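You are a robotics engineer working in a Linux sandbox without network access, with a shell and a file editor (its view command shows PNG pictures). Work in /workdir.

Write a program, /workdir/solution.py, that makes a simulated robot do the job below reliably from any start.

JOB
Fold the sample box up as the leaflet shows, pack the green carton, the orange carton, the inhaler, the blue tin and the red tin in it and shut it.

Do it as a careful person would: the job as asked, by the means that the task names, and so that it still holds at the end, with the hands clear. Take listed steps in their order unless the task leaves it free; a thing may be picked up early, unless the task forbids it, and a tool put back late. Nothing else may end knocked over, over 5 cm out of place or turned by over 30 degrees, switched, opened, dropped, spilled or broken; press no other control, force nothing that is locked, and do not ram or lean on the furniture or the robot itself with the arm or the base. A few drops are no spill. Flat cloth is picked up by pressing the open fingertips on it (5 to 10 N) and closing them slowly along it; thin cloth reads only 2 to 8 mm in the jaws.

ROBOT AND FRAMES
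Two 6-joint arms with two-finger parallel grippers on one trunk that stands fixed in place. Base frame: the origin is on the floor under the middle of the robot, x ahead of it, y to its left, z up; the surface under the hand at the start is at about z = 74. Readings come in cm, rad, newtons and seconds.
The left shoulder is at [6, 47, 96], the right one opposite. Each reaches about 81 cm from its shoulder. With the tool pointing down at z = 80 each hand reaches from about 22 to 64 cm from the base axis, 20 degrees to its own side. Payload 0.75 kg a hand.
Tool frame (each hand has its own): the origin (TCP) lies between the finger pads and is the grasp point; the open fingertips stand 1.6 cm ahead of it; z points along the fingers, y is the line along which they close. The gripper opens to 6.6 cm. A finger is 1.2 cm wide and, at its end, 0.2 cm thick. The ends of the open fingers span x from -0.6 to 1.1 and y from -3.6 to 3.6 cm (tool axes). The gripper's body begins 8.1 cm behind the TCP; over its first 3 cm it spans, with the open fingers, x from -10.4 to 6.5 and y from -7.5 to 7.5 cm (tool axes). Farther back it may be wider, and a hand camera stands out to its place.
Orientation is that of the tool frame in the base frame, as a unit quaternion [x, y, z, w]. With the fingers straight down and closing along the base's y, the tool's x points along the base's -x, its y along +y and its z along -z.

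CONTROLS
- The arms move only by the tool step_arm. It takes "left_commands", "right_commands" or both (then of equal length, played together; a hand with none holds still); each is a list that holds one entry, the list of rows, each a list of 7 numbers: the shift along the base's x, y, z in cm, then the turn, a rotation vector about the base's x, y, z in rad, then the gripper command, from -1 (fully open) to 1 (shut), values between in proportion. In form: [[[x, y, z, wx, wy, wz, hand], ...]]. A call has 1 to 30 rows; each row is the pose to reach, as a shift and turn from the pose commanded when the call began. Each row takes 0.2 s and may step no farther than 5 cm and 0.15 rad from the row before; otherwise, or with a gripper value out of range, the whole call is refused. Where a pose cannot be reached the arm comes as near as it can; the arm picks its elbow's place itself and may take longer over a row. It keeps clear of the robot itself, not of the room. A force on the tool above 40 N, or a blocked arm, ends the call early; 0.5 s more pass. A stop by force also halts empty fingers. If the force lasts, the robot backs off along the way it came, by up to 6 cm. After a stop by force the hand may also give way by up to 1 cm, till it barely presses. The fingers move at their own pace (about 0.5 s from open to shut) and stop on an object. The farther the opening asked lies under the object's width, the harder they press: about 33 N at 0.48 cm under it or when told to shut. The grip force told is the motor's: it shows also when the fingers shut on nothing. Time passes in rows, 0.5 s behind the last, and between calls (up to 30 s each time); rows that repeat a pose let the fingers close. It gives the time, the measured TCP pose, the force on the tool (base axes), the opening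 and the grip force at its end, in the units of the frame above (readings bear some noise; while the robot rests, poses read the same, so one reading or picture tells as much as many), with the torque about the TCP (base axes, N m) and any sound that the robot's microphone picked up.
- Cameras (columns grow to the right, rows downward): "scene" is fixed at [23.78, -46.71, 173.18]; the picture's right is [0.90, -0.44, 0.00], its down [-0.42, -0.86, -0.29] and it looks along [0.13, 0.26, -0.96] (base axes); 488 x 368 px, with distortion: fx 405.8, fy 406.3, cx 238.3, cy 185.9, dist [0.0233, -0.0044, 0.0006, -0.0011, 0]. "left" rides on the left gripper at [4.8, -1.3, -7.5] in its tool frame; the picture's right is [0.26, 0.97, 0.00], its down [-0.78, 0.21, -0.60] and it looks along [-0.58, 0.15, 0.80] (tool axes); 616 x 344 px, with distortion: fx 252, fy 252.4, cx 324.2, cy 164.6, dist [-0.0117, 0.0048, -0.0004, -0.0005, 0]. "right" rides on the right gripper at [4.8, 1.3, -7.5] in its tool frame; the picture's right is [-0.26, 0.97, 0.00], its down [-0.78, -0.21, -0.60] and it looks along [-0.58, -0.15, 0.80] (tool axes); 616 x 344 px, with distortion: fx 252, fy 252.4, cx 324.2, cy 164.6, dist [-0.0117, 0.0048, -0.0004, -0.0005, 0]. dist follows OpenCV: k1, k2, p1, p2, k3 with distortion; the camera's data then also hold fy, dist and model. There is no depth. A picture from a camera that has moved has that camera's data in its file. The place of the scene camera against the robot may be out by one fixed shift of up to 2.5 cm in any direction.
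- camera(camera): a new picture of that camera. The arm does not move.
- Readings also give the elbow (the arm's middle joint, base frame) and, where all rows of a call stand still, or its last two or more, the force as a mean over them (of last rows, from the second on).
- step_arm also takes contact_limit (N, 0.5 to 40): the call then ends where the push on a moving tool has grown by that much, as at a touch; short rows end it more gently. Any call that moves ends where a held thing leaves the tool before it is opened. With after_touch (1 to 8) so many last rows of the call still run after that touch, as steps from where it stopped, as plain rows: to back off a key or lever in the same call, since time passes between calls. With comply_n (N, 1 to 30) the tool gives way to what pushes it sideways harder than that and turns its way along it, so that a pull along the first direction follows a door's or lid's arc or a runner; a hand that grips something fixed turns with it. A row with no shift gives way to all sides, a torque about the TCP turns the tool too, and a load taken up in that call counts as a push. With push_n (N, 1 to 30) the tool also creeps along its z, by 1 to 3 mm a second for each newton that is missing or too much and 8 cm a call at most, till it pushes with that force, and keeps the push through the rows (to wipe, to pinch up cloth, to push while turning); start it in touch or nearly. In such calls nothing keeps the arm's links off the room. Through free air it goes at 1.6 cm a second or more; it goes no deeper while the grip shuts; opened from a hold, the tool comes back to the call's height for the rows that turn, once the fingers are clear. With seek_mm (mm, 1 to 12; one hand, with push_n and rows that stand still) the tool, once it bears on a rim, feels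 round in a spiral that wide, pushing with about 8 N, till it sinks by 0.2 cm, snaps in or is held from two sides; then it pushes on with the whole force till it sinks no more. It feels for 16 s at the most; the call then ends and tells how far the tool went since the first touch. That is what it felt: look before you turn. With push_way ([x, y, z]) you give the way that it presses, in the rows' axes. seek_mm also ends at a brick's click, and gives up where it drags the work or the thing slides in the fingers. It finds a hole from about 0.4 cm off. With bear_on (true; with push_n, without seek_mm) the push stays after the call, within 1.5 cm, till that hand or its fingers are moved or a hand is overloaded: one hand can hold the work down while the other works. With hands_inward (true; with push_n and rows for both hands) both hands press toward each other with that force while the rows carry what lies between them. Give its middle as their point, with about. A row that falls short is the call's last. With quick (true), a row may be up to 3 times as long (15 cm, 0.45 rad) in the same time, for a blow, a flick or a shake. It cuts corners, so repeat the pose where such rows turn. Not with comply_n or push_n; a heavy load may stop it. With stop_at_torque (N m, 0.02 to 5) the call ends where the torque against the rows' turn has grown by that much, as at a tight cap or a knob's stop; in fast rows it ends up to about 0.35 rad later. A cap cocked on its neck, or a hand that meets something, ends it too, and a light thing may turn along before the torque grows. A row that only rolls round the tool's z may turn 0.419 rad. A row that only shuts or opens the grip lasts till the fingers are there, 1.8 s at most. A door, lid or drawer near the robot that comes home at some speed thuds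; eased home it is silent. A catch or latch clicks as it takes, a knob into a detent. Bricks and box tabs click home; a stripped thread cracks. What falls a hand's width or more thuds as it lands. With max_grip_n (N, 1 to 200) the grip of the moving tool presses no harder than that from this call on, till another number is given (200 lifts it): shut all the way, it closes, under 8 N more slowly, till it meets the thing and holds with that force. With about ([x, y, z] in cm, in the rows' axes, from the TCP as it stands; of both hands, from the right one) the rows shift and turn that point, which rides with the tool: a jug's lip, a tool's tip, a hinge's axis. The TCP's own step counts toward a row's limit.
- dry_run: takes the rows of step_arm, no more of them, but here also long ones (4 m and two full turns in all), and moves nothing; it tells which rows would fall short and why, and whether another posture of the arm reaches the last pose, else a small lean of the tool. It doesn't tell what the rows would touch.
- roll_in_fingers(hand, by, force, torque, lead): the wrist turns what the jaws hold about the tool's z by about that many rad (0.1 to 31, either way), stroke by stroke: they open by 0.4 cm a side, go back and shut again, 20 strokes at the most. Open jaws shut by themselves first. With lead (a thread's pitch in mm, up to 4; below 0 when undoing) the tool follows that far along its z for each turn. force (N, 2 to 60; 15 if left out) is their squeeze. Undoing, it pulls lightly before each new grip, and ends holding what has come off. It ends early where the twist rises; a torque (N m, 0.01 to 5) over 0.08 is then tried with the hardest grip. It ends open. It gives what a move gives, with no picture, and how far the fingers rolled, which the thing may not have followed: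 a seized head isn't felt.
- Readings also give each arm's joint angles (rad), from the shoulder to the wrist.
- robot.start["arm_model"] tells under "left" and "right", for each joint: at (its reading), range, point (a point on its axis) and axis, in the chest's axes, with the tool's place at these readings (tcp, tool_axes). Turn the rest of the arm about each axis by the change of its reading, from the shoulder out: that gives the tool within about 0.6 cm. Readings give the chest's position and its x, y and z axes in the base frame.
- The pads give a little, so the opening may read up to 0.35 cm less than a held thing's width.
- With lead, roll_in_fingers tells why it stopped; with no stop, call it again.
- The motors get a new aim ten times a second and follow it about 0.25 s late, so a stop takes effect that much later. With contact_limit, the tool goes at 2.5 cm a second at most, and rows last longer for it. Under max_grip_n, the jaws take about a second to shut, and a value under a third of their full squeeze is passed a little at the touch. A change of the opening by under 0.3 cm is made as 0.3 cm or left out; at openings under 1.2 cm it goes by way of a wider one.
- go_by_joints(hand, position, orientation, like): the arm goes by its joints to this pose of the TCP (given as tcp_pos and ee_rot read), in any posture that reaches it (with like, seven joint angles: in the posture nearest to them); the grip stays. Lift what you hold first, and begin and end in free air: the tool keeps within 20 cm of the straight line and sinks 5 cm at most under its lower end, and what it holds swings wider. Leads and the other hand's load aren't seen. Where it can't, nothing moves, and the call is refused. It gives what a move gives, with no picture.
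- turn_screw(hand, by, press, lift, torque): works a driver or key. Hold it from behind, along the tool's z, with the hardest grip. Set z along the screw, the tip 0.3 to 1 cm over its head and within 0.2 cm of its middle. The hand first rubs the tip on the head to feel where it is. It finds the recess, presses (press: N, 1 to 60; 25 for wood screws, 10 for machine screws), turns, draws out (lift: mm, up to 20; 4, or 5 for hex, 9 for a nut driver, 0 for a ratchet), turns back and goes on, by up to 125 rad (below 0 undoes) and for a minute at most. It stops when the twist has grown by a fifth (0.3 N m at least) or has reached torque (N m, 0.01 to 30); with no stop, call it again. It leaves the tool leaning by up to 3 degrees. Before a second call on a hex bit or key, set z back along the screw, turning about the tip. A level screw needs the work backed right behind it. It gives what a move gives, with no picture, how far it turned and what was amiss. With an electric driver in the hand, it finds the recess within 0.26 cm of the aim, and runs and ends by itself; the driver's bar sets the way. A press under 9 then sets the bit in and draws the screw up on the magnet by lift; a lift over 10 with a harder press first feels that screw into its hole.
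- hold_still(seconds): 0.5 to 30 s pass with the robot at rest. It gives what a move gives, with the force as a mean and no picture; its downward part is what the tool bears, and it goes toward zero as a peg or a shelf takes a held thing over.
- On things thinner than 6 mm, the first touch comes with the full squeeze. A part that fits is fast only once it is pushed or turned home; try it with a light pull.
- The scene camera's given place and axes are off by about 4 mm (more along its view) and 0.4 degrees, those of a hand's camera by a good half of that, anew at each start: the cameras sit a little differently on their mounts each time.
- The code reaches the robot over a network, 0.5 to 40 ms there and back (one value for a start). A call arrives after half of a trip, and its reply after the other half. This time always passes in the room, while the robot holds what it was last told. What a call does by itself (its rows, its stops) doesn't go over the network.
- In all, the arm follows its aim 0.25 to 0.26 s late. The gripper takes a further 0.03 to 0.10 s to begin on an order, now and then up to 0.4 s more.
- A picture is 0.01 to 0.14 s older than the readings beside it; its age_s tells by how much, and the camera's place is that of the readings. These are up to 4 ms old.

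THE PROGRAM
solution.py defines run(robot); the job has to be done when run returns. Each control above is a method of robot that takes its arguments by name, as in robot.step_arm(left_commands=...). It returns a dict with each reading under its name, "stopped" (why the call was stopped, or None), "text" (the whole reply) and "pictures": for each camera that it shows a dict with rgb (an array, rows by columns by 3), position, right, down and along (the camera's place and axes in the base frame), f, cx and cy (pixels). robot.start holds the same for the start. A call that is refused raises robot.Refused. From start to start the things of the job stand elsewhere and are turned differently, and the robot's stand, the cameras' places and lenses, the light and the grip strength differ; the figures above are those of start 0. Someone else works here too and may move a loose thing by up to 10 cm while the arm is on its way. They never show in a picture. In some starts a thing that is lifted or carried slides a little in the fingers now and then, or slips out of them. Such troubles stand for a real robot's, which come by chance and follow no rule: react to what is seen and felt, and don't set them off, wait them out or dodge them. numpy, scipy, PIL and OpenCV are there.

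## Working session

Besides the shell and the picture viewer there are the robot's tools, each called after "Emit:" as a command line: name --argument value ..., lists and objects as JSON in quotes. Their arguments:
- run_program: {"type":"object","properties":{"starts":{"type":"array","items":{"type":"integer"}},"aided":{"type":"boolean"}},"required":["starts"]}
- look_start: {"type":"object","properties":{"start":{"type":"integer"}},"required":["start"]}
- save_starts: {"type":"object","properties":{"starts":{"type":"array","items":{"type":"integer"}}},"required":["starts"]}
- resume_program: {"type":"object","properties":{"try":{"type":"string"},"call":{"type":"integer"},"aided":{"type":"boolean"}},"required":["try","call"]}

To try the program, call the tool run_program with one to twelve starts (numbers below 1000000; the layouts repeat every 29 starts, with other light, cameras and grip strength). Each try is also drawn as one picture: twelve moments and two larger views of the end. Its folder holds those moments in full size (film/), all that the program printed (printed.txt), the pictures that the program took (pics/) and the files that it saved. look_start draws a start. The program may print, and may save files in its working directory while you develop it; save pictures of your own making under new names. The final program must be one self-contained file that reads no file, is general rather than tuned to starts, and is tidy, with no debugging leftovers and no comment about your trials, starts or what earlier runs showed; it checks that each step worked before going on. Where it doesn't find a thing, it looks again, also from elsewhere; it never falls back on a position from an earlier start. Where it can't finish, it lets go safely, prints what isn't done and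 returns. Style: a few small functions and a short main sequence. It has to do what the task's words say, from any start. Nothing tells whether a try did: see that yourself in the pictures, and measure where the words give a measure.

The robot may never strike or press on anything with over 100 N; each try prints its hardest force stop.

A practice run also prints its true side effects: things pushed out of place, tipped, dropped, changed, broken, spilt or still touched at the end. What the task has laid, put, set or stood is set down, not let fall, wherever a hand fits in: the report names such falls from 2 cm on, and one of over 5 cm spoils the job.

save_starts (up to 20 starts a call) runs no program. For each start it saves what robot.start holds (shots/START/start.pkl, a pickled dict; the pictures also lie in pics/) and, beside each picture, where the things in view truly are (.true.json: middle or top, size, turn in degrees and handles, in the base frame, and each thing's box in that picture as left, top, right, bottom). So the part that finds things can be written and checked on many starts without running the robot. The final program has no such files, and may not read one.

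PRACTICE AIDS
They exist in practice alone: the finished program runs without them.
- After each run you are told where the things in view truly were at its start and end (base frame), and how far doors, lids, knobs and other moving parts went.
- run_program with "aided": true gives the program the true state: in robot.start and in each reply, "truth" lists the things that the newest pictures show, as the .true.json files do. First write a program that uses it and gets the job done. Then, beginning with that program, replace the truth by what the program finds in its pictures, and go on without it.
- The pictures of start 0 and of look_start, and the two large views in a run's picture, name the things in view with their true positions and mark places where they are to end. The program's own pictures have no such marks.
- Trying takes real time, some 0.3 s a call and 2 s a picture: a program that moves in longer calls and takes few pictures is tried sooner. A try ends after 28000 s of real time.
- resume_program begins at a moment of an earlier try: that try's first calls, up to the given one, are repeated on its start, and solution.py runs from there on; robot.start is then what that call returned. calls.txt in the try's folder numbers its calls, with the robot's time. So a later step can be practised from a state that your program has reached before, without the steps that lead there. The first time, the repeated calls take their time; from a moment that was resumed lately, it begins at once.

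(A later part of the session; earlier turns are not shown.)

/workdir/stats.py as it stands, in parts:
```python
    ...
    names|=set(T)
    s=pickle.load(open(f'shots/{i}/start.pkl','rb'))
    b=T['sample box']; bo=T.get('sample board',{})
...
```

Emit:
run_program --starts '[30]'

```text
start 30: the program ran to its end; ended at 14 s after 19 calls; force stops 0; side effects: none; picture: runs/005_start30/film.png
truly, at the start (base frame, cm): sample box middle [32.9, -17.9, 74.1], turned 158.0 degrees; green carton middle [50.1, 13.2, 75.8], turned -150.0 degrees; sample box inside top [32.8, -18.0, 74.3], turned 158.0 degrees; orange carton middle [46.8, 18.9, 75.8], turned -150.0 degrees; inhaler middle [43.1, 24.6, 75.8], turned -150.0 degrees; blue tin middle [43.3, 32.5, 75.8], turned -150.0 degrees; red tin middle [36.9, 28.9, 75.8], turned -150.0 degrees; sample box inner wall middle [38.5, -3.8, 74.1], turned to 0.0 degrees (shut 90.0, open 0.0); sample box wall top middle [37.5, -6.3, 74.1], turned to -0.0 degrees (shut 90.0, open 0.0); sample box front wall middle [36.4, -8.9, 74.1], turned to -0.0 degrees (shut 90.0, open 0.0); sample box right front ear middle [25.7, -4.5, 74.1], turned to -0.0 degrees (shut 90.0, open 0.0); sample box left front ear middle [47.3, -13.1, 74.1], turned to -0.0 degrees (shut 90.0, open 0.0); sample box right side middle [22.1, -13.6, 74.1], turned to 0.0 degrees (shut 90.0, open 0.0); sample box left side middle [43.7, -22.1, 74.1], turned to 0.0 degrees (shut 90.0, open 0.0); sample board middle [44.7, 22.5, 74.4], turned -150.0 degrees; sample box leaflet middle [59.8, -23.3, 87.3], turned -92.0 degrees
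truly, at the end (base frame, cm): sample box middle [32.9, -17.9, 74.1], turned 158.0 degrees; green carton middle [50.1, 13.2, 75.8], turned -150.0 degrees; sample box inside top [32.8, -18.0, 74.3], turned 158.0 degrees; orange carton middle [46.8, 18.9, 75.8], turned -150.0 degrees; inhaler middle [43.1, 24.6, 75.8], turned -150.0 degrees; blue tin middle [43.3, 32.5, 75.8], turned -150.0 degrees; red tin middle [36.9, 28.9, 75.8], turned -150.0 degrees; sample box left front ear middle [47.3, -13.1, 74.1], turned to -0.0 degrees (shut 90.0, open 0.0); sample box front wall middle [36.4, -8.9, 74.1], turned to -0.0 degrees (shut 90.0, open 0.0); sample box wall top middle [37.5, -6.3, 74.1], turned to -0.0 degrees (shut 90.0, open 0.0); sample box left side middle [43.7, -22.1, 74.1], turned to 0.0 degrees (shut 90.0, open 0.0); sample box inner wall middle [38.5, -3.8, 74.1], turned to 0.0 degrees (shut 90.0, open 0.0); sample box leaflet middle [59.8, -23.3, 87.3], turned -92.0 degrees; sample box left back ear middle [40.1, -31.0, 74.1], turned to 0.0 degrees (shut 90.0, open 0.0); sample box back wall middle [29.3, -26.8, 74.1], turned to -0.0 degrees (shut 90.0, open 0.0); sample box right front ear middle [25.7, -4.5, 74.1], turned to -0.0 degrees (shut 90.0, open 0.0)
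truly, parts that move: sample box inner wall turns from 90 (shut) to 0 (open) degrees: 0 at the start, 0 to 0 on the way, 0 at the end; sample box wall top turns from 90 (shut) to 0 (open) degrees: -0 at the start, -0 to -0 on the way, -0 at the end; sample box front wall turns from 90 (shut) to 0 (open) degrees: -0 at the start, -0 to -0 on the way, -0 at the end; sample box right front ear turns from 90 (shut) to 0 (open) degrees: -0 at the start, -0 to -0 on the way, -0 at the end; sample box left front ear turns from 90 (shut) to 0 (open) degrees: -0 at the start, -0 to -0 on the way, -0 at the end; sample box right side turns from 90 (shut) to 0 (open) degrees: 0 at the start, 0 to 0 on the way, 0 at the end; sample box left side turns from 90 (shut) to 0 (open) degrees: 0 at the start, 0 to 0 on the way, 0 at the end; sample box back wall turns from 90 (shut) to 0 (open) degrees: -0 at the start, -0 to -0 on the way, -0 at the end
```

```bash
cd /workdir; python3 -c "
import cv2,numpy as np,glob
f=sorted(glob.glob('runs/005_start30/pics/*_right.png'))[1:]
print(f)
ims=[cv2.rotate(cv2.imread(i),cv2.ROTATE_180)[40:,130:520] for i in f]
m=np.vstack([np.hstack(ims[r*3:r*3+3]) for r in range(3)])
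cv2.imwrite('m.png',cv2.resize(m,None,fx=1.6,fy=1.6,interpolation=cv2.INTER_CUBIC))
"
```

```text
['runs/005_start30/pics/003_right.png', 'runs/005_start30/pics/005_right.png', 'runs/005_start30/pics/008_right.png', 'runs/005_start30/pics/010_right.png', 'runs/005_start30/pics/012_right.png', 'runs/005_start30/pics/014_right.png', 'runs/005_start30/pics/017_right.png', 'runs/005_start30/pics/019_right.png', 'runs/005_start30/pics/021_right.png']
```

View /workdir/m.png

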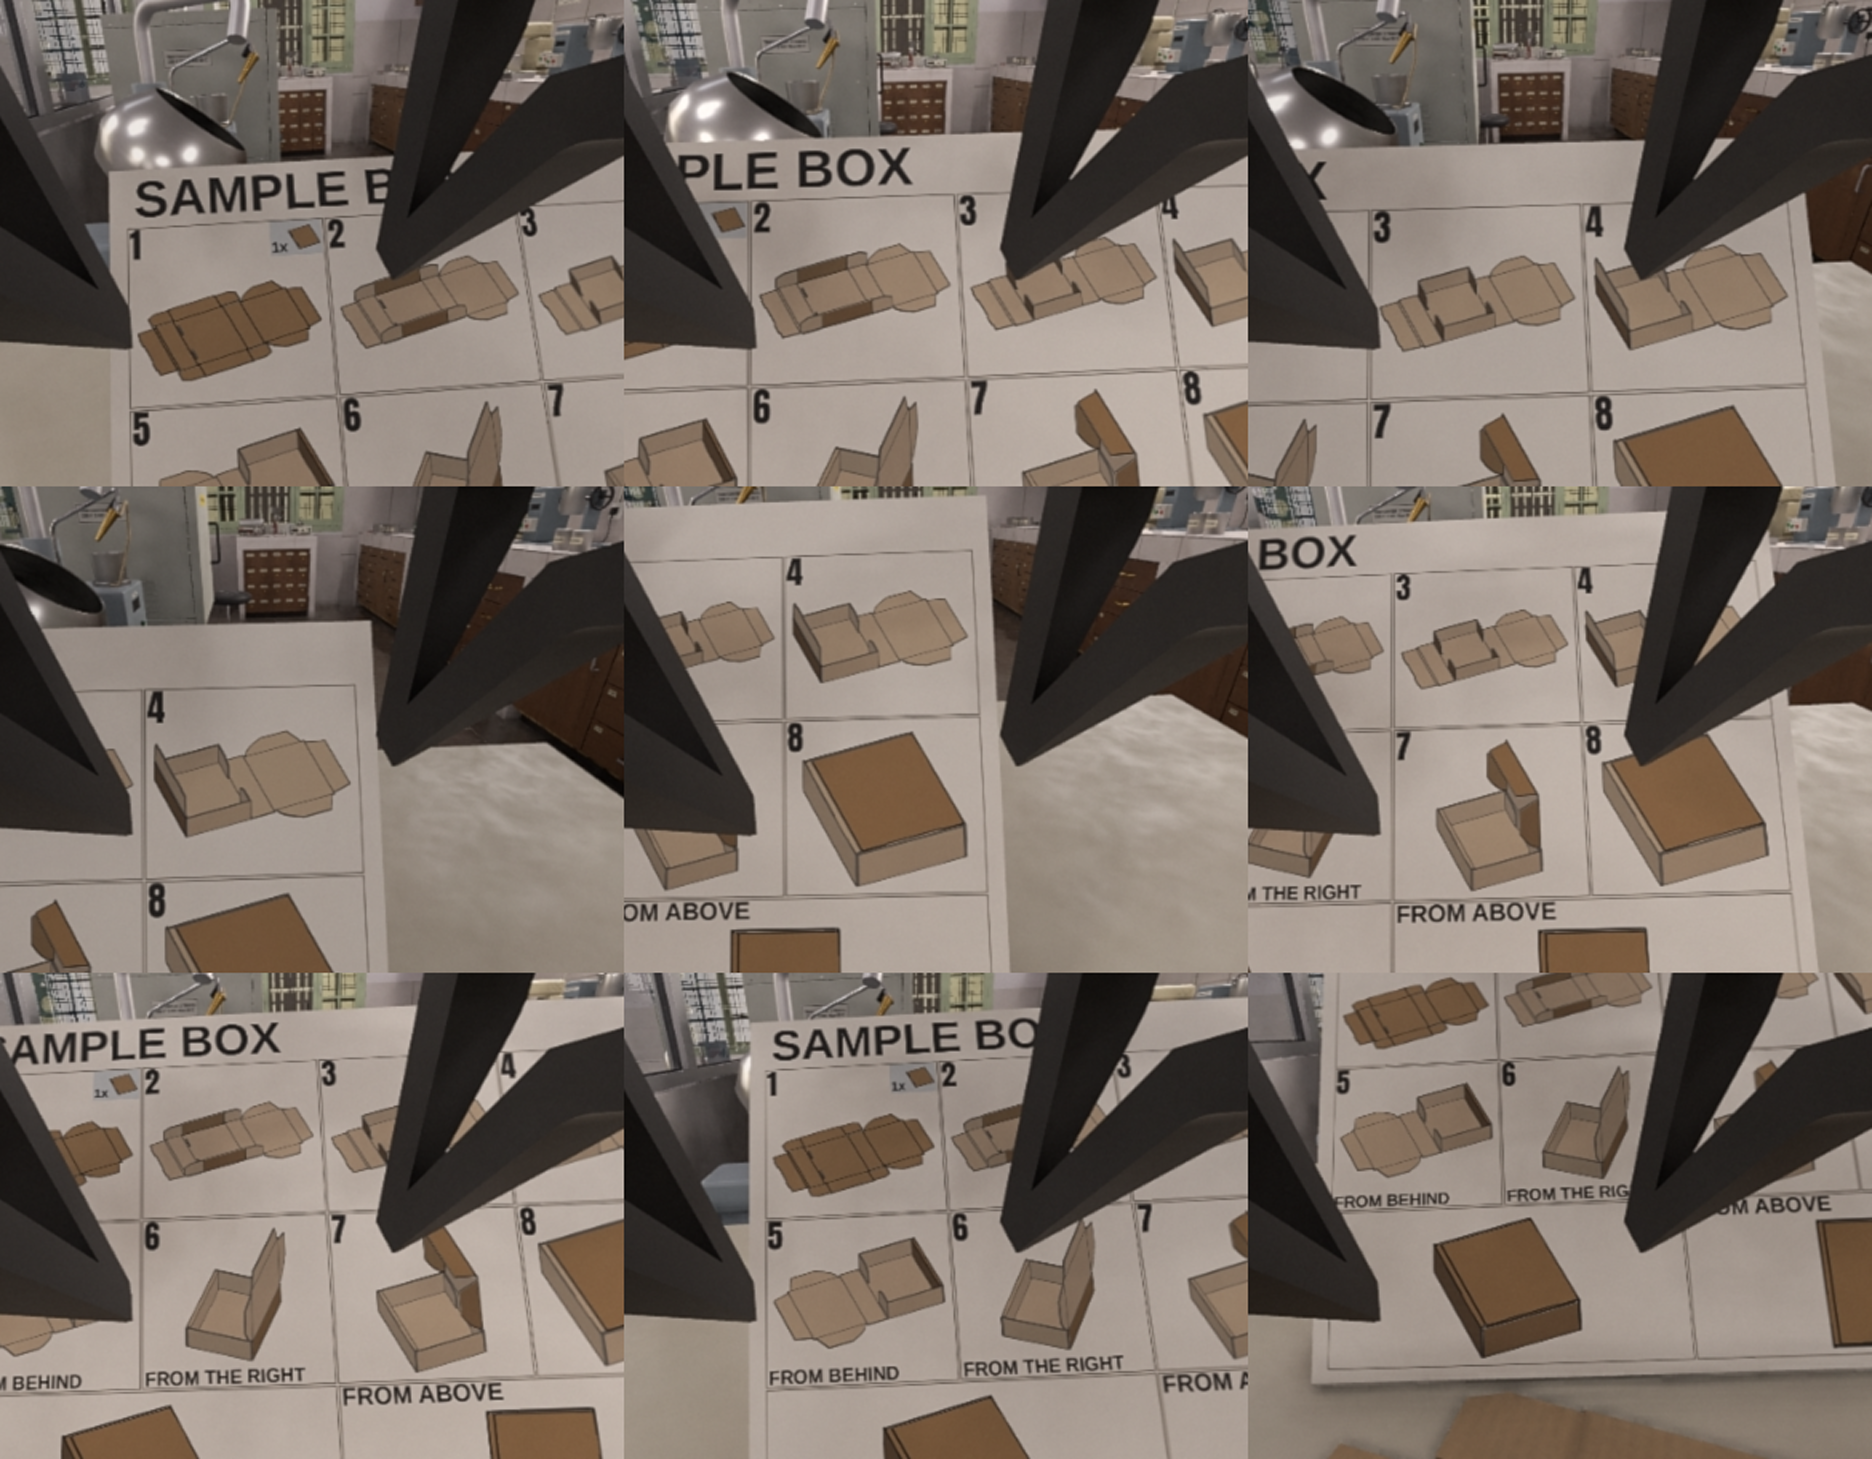

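```bash
cd /workdir; cat > stats3.py <<'E'
import json,pickle,numpy as np,collections
A=collections.defaultdict(list);I=collections.defaultdict(list)
for i in range(40):
    T={}
    for c in ['scene','right','left']:
        for t in json.load(open(f'shots/{i}/pics/000_{c}.true.json'))['things']: T[t['name']]=t
    b=T['sample box']; a=np.radians(b['yaw']-180); c=np.array(b['centre'][:2])
    # refine the angle with all parts
    R=np.array([[np.cos(a),np.sin(a)],[-np.sin(a),np.cos(a)]])
    for n,t in T.items():
        if 'pivot' in t:
            A[n].append(np.r_[R@(np.array(t['pivot'][:2])-c),R@(np.array(t['centre'][:2])-c),R@(np.array(t.get('handles',[t['centre']])[0][:2])-c)])
    if 'sample board' in T:
        b=T['sample board']; a=np.radians(b['yaw']); c=np.array(b['centre'][:2])
        R=np.array([[np.cos(a),np.sin(a)],[-np.sin(a),np.cos(a)]])
        for n in ['green carton','orange carton','inhaler','blue tin','red tin']:
            if n in T: I[n].append(np.r_[R@(np.array(T[n]['centre'][:2])-c),T[n]['yaw']-b['yaw']])
np.set_printoptions(precision=2,suppress=True)
for n,v in A.items(): print(n,len(v),np.mean(v,0),np.std(v,0).max().round(2))
for n,v in I.items(): print(n,len(v),np.mean(v,0),np.std(v,0))
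E
python3 stats3.py
cat > solution.py <<'E'
import numpy as np, os, sys, time, pickle
from scipy.spatial.transform import Rotation as Rot

class Arm:
    def __init__(s, robot, side):
        s.robot, s.side = robot, side
        s.p = np.array(robot.start[side+'_tcp_pos']); s.R = Rot.from_quat(robot.start[side+'_ee_rot']); s.g=-1
    def go(s, p, R, g=None, **kw):
        g = s.g if g is None else g
        d = np.array(p)-s.p; w = (R*s.R.inv()).as_rotvec()
        n = int(max(np.linalg.norm(d)/3, np.linalg.norm(w)/0.12, 1))+1
        rows = [[*(d*k/n), *(w*k/n), g] for k in range(1,n+1)]
        r = s.robot.step_arm(**{s.side+'_commands':[rows]}, **kw)
        s.p, s.R, s.g = np.array(p,float), R, g
        return r

def run(robot):
    a = Arm(robot,'right'); b=Arm(robot,'left')
    D = Rot.from_quat([0,1,0,0])
    L=[]
    for p,pitch,yaw,g in [((40,-26,102),0.6,0,-1),((40,-40,102),0.6,0,-1),((40,-14,90),0.6,0,-1),((40,-26,90),0.6,0,-1),((42,-38,90),0.6,0,-1),((43,-50,90),0.6,0,-1),((43,-50,90),0.6,0,0),((43,-50,90),0.6,0,1),((32,-35,105),0,0,1)]:
        r=a.go(p, Rot.from_rotvec([0,0,yaw])*Rot.from_rotvec([0,pitch,0])*D,g)
        c=robot.camera(camera='right'); L.append((r,c))
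    for p,pitch,yaw,g in [((42,-14,92),0.6,0,-1),((42,-14,92),0.6,0,1),((38,12,92),0.6,0,-1)]:
        r=b.go(p, Rot.from_rotvec([0,0,yaw])*Rot.from_rotvec([0,pitch,0])*D,g)
        c=robot.camera(camera='left'); L.append((r,c))
    L.append((r,robot.camera(camera='scene')))
    pickle.dump(L,open('L.pkl','wb'))
E
```

```text
sample box front wall 40 [0.01 7.17 0.02 9.62 0.02 9.62] 0.08
sample box right front ear 35 [-11.65   6.83 -11.59   9.75 -11.15  12.02] 0.09
sample box wall top 39 [ 0.01 12.06  0.02 12.42  0.02 12.42] 0.09
sample box inner wall 39 [ 0.02 12.74  0.03 15.14  0.02 16.76] 0.12
sample box right side 35 [ -9.14   0.   -11.62   0.   -11.62   0.  ] 0.08
sample box left front ear 37 [11.69  6.81 11.62  9.73 10.62 12.01] 0.09
sample box back wall 37 [ 0.01 -7.17 -0.   -9.64 -0.   -9.64] 0.06
sample box right back ear 18 [-11.66  -6.82 -11.59  -9.57 -11.17 -11.67] 0.08
sample box left side 36 [ 9.17  0.   11.64 -0.01 11.64 -0.01] 0.08
sample box left back ear 7 [ 11.71  -6.84  11.65  -9.55  10.65 -11.66] 0.1
sample box left lid wing 3 [  8.82 -18.66  10.68 -18.97  12.15 -20.1 ] 0.1
sample box lid 2 [  0.11 -12.04   0.17 -18.74   0.17 -18.74] 0.03
green carton 28 [ 0.02 10.8   0.  ] [0.07 0.03 0.  ]
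orange carton 28 [0.   4.19 0.  ] [0.04 0.02 0.  ]
inhaler 28 [ 0.44 -2.62  0.  ] [0.05 0.04 0.  ]
blue tin 28 [-3.71 -9.4   0.  ] [0.07 0.05 0.  ]
red tin 28 [ 3.69 -9.42  0.  ] [0.06 0.04 0.  ]
```

Emit:
run_program --starts '[29]' --aided true

```text
start 29: the program ran to its end; ended at 20 s after 25 calls; force stops 0; side effects: none; picture: runs/006_start29/film.png
truly, at the start (base frame, cm): sample box middle [42.4, -26.6, 74.1], turned -174.0 degrees; green carton middle [42.2, 1.0, 75.8], turned -164.0 degrees; sample box inside top [42.4, -26.8, 74.3], turned -174.0 degrees; orange carton middle [40.4, 7.4, 75.8], turned -164.0 degrees; inhaler middle [38.0, 13.8, 75.8], turned -164.0 degrees; blue tin middle [40.1, 21.5, 75.8], turned -164.0 degrees; red tin middle [33.0, 19.4, 75.8], turned -164.0 degrees; sample box front wall middle [41.4, -17.1, 74.1], turned to -0.0 degrees (shut 90.0, open 0.0); sample box wall top middle [41.1, -14.3, 74.1], turned to -0.0 degrees (shut 90.0, open 0.0); sample box right front ear middle [29.8, -18.2, 74.1], turned to -0.0 degrees (shut 90.0, open 0.0); sample box inner wall middle [40.8, -11.6, 74.1], turned to 0.0 degrees (shut 90.0, open 0.0); sample box right side middle [30.8, -27.9, 74.1], turned to 0.0 degrees (shut 90.0, open 0.0); sample box left front ear middle [52.9, -15.7, 74.1], turned to -0.0 degrees (shut 90.0, open 0.0); sample box back wall middle [43.4, -36.2, 74.1], turned to -0.0 degrees (shut 90.0, open 0.0); sample box left side middle [53.9, -25.4, 74.1], turned to 0.0 degrees (shut 90.0, open 0.0); sample box right back ear middle [31.9, -37.4, 74.1], turned to 0.0 degrees (shut 90.0, open 0.0)
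truly, at the end (base frame, cm): sample box middle [42.4, -26.6, 74.1], turned -174.0 degrees; green carton middle [42.2, 1.0, 75.8], turned -164.0 degrees; sample box inside top [42.4, -26.8, 74.3], turned -174.0 degrees; orange carton middle [40.4, 7.4, 75.8], turned -164.0 degrees; inhaler middle [38.0, 13.8, 75.8], turned -164.0 degrees; blue tin middle [40.1, 21.5, 75.8], turned -164.0 degrees; red tin middle [33.0, 19.4, 75.8], turned -164.0 degrees; sample box right back ear middle [31.9, -37.4, 74.1], turned to 0.0 degrees (shut 90.0, open 0.0); sample box right side middle [30.8, -27.9, 74.1], turned to 0.0 degrees (shut 90.0, open 0.0); sample box back wall middle [43.4, -36.2, 74.1], turned to -0.0 degrees (shut 90.0, open 0.0); sample box right lid wing middle [34.0, -46.7, 74.1], turned to 0.0 degrees (shut 90.0, open 0.0); sample board middle [39.2, 11.4, 74.4], turned -164.0 degrees; sample box lid middle [44.4, -45.3, 74.1], turned to 0.0 degrees (shut 90.0, open 0.0); sample box right front ear middle [29.8, -18.2, 74.1], turned to -0.0 degrees (shut 90.0, open 0.0); sample box front wall middle [41.4, -17.1, 74.1], turned to -0.0 degrees (shut 90.0, open 0.0); sample box wall top middle [41.1, -14.3, 74.1], turned to -0.0 degrees (shut 90.0, open 0.0)
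truly, parts that move: sample box front wall turns from 90 (shut) to 0 (open) degrees: -0 at the start, -0 to -0 on the way, -0 at the end; sample box wall top turns from 90 (shut) to 0 (open) degrees: -0 at the start, -0 to -0 on the way, -0 at the end; sample box right front ear turns from 90 (shut) to 0 (open) degrees: -0 at the start, -0 to -0 on the way, -0 at the end; sample box inner wall turns from 90 (shut) to 0 (open) degrees: 0 at the start, 0 to 0 on the way, 0 at the end; sample box right side turns from 90 (shut) to 0 (open) degrees: 0 at the start, 0 to 0 on the way, 0 at the end; sample box left front ear turns from 90 (shut) to 0 (open) degrees: -0 at the start, -0 to -0 on the way, -0 at the end; sample box back wall turns from 90 (shut) to 0 (open) degrees: -0 at the start, -0 to -0 on the way, -0 at the end; sample box left side turns from 90 (shut) to 0 (open) degrees: 0 at the start, 0 to 0 on the way, 0 at the end
```

```bash
cd /workdir; python3 -c "
import cv2,numpy as np,pickle
L=pickle.load(open('runs/006_start29/L.pkl','rb'))
ims=[list(c['pictures'].values())[0]['rgb'][:,:,::-1] for r,c in L[:12]]
m=np.vstack([np.hstack(ims[r*3:r*3+3]) for r in range(4)])
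cv2.imwrite('m.png',m)
for r,c in L[:12]: print(r['right_tcp_pos'],r['left_tcp_pos'],r['right_gripper_width'],r['left_gripper_width'],r['stopped'])
"
```

```text
[39.97, -25.98, 102.13] [27.62, 8.44, 107.2] 6.61 6.61 None
[40.19, -39.88, 101.7] [27.62, 8.43, 107.21] 6.61 6.61 None
[39.76, -14.13, 90.03] [27.63, 8.43, 107.23] 6.61 6.61 None
[39.86, -25.97, 89.4] [27.63, 8.42, 107.23] 6.61 6.61 None
[42.01, -37.87, 89.43] [27.63, 8.42, 107.24] 6.61 6.61 None
[42.65, -49.76, 89.82] [27.63, 8.42, 107.24] 6.61 6.61 None
[42.74, -49.77, 89.95] [27.63, 8.41, 107.24] 3.3 6.61 None
[42.76, -49.78, 89.96] [27.63, 8.41, 107.24] 0.0 6.61 None
[32.17, -34.87, 105.2] [27.62, 8.41, 107.25] 0.0 6.61 None
[32.16, -34.91, 105.19] [32.1, 1.37, 102.76] 0.0 6.61 None
[32.15, -34.92, 105.18] [31.99, 1.41, 102.35] 0.0 0.0 None
[32.13, -34.92, 105.17] [28.11, 27.16, 102.7] 0.0 6.61 None
```

View /workdir/m.png

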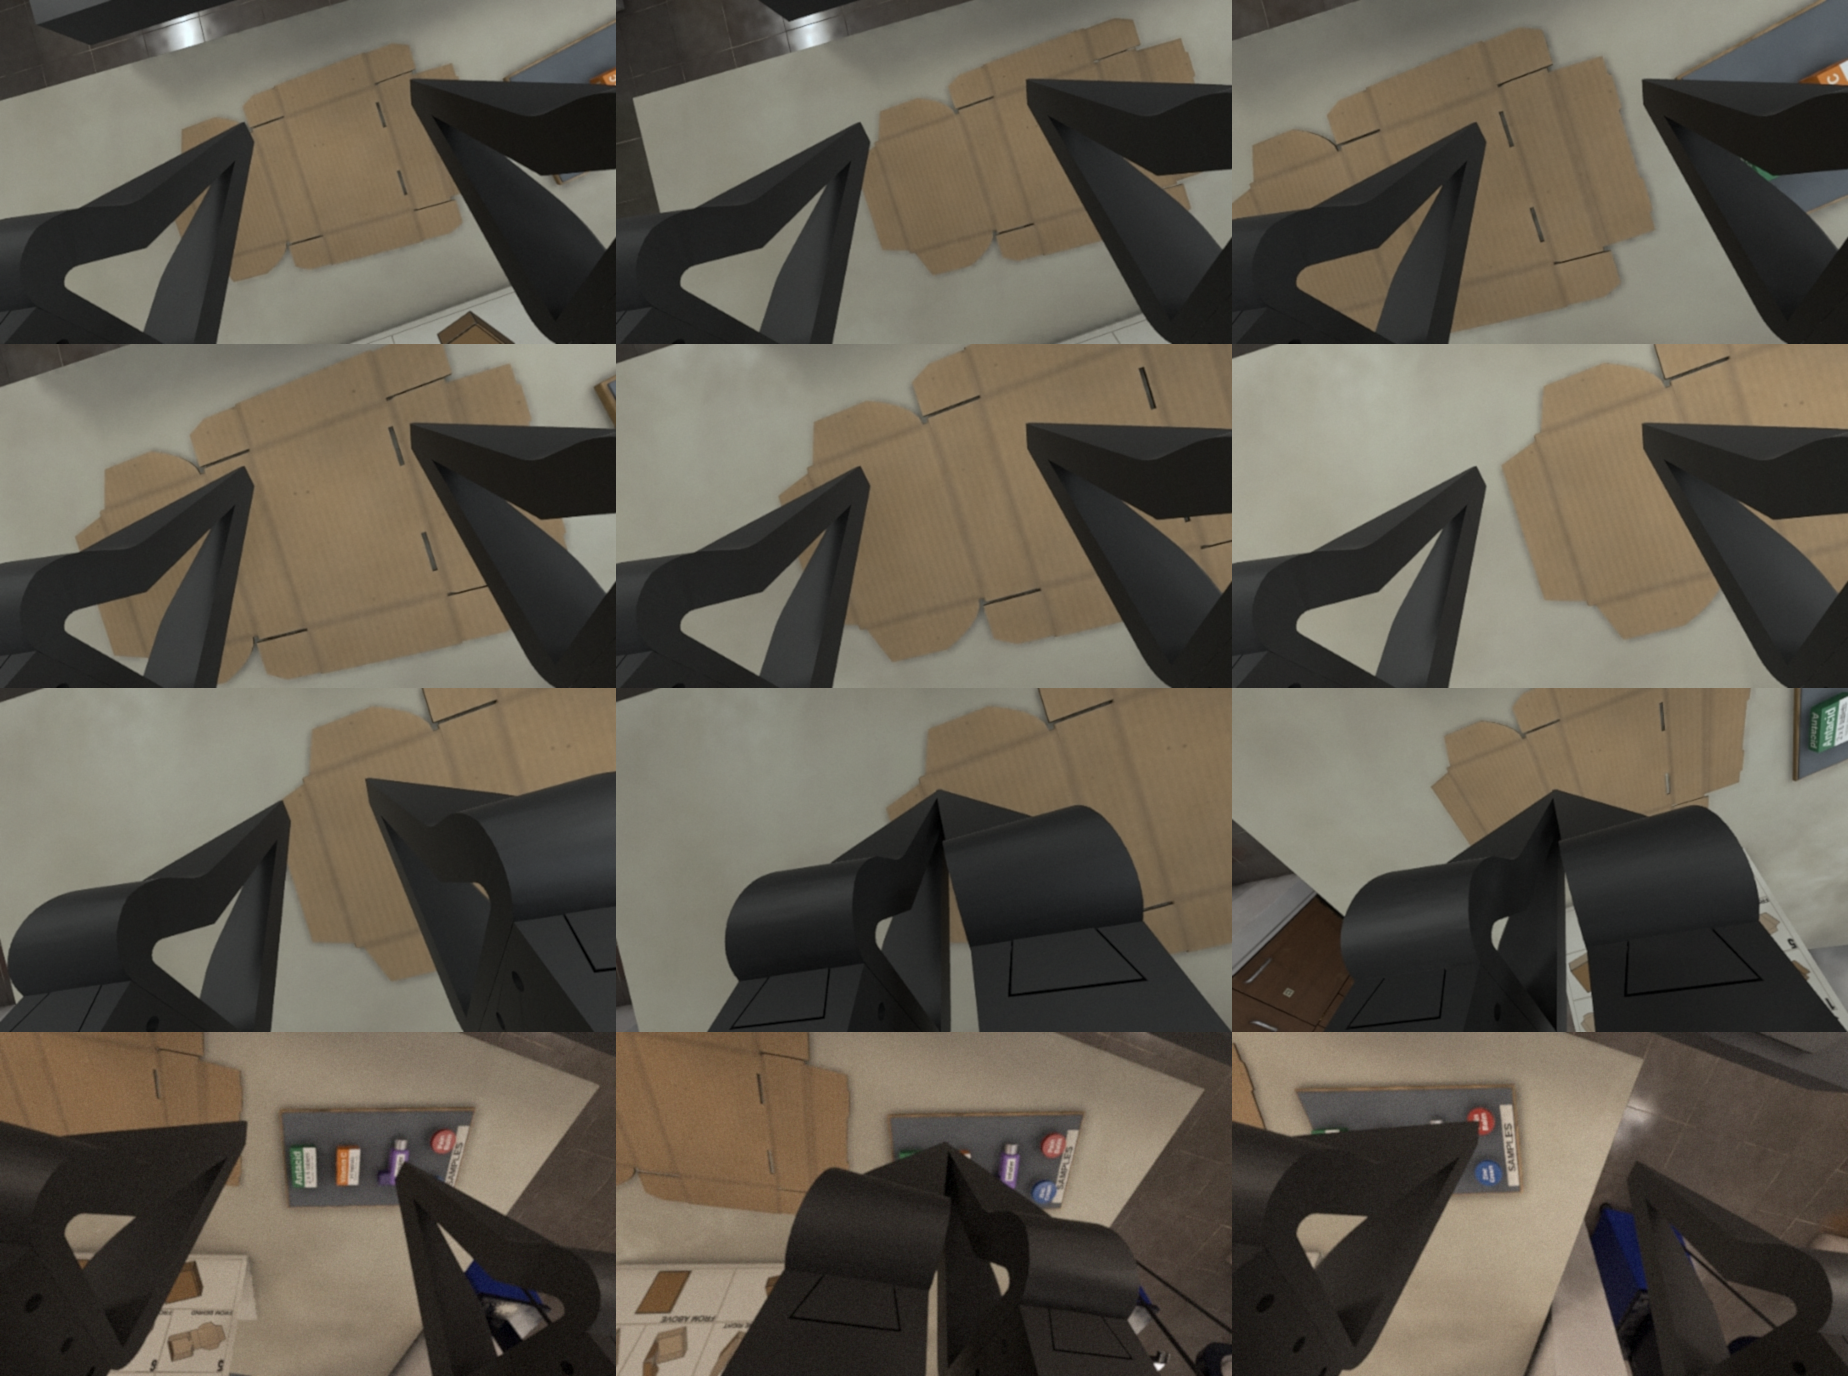

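```bash
cd /workdir; mkdir -p dev; cat > dev/rect.py <<'E'
import cv2,numpy as np,pickle
def project(pic,P):
    Rm=np.array([pic['right'],pic['down'],pic['along']]); q=(P-pic['position'])@Rm.T
    x=q[...,0]/q[...,2]; y=q[...,1]/q[...,2]; k1,k2,p1,p2,k3=pic['dist']; r=x*x+y*y
    d=1+k1*r+k2*r*r
    return np.stack([pic['f']*(x*d+2*p1*x*y+p2*(r+2*x*x))+pic['cx'],pic['fy']*(y*d+p1*(r+2*y*y)+2*p2*x*y)+pic['cy']],-1)
def rect(pic,c,psi,s=20,U=(-17,17),V=(-32,21),z=74.3,grid=True):
    v,u=np.meshgrid(np.arange(V[1],V[0],-1/s),np.arange(U[1],U[0],-1/s))
    P=np.stack([c[0]+u*np.cos(psi)-v*np.sin(psi),c[1]+u*np.sin(psi)+v*np.cos(psi),u*0+z],-1)
    m=project(pic,P).astype(np.float32)
    im=cv2.remap(np.ascontiguousarray(pic['rgb'][:,:,::-1]),m[...,0],m[...,1],cv2.INTER_CUBIC)
    if grid:
        for a in range(int(U[0])+1,int(U[1])):
            for b in range(int(V[0])+1,int(V[1])):
                cv2.circle(im,(int((V[1]-b)*s),int((U[1]-a)*s)),2 if a%5==0 and b%5==0 else 0,(255,255,0),-1)
    return im
if __name__=='__main__':
    L=pickle.load(open('runs/006_start29/L.pkl','rb'))
    ims=[rect(list(L[i][1]['pictures'].values())[0],(42.4,-26.6),np.radians(6.2),s=16) for i in [2,3,5,12]]
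    cv2.imwrite('m.png',np.vstack([np.hstack(ims[:2]),np.hstack(ims[2:])]))
E
python3 dev/rect.py
```

```text
(no output)
```

View /workdir/m.png

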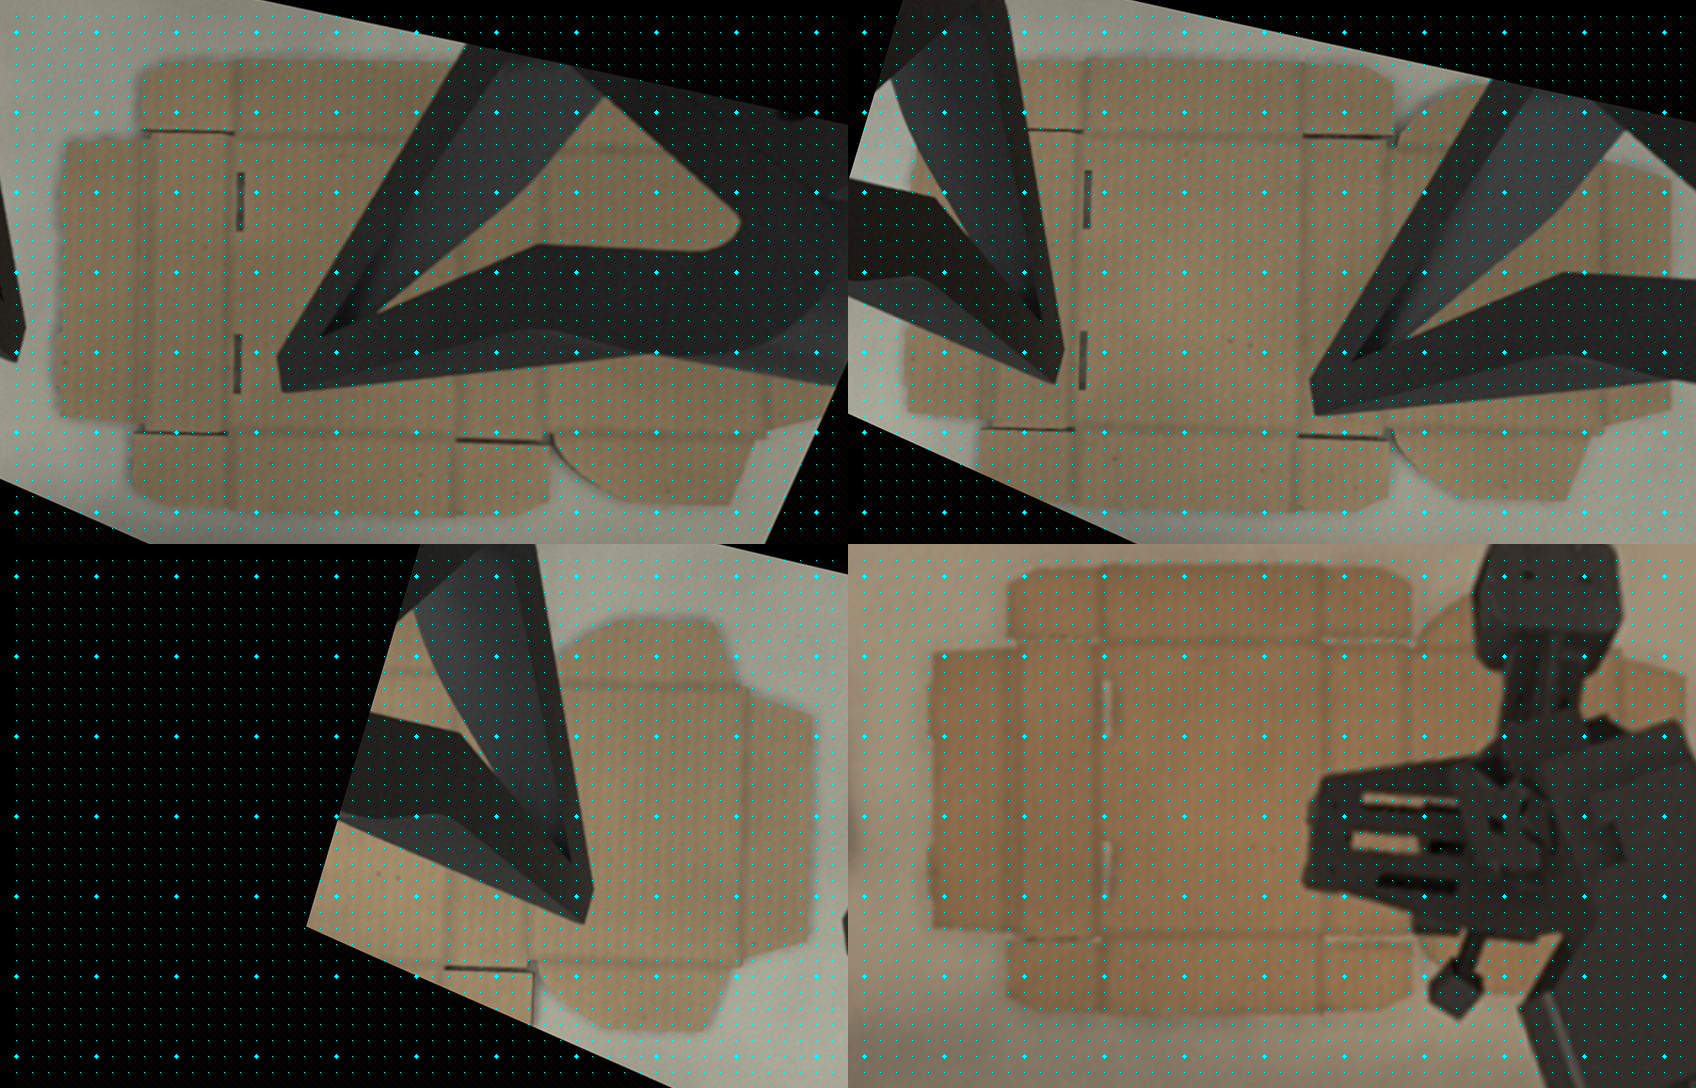

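```bash
cd /workdir; cat > dev/top.py <<'E'
import sys; sys.path.insert(0,'/workdir/dev')
from rect import *
def top(pic,z=74,s=3,X=(0,90),Y=(-70,70)):
    y,x=np.meshgrid(np.arange(Y[1],Y[0],-1/s),np.arange(X[1],X[0],-1/s))
    m=project(pic,np.stack([x,y,x*0+z],-1)).astype(np.float32)
    im=cv2.remap(np.ascontiguousarray(pic['rgb'][:,:,::-1]),m[...,0],m[...,1],cv2.INTER_LINEAR)
    for a in range(X[0],X[1],10):
        for b in range(Y[0],Y[1],10):
            cv2.circle(im,(int((Y[1]-b)*s),int((X[1]-a)*s)),2 if b==0 else 1,(255,255,0),-1)
    for sy in (47,-47): cv2.circle(im,(int((Y[1]-sy)*s),int((X[1]-6)*s)),int(60*s),(0,0,255),1)
    return im
if __name__=='__main__':
    ims=[]
    for i in range(20):
        s=pickle.load(open(f'shots/{i}/start.pkl','rb'))
        im=top(s['pictures']['scene']); cv2.putText(im,str(i),(5,20),0,0.7,(0,255,255),2); ims.append(im)
    cv2.imwrite('m.png',np.vstack([np.hstack(ims[r*4:r*4+4]) for r in range(5)]))
E
python3 dev/top.py
```

```text
(no output)
```

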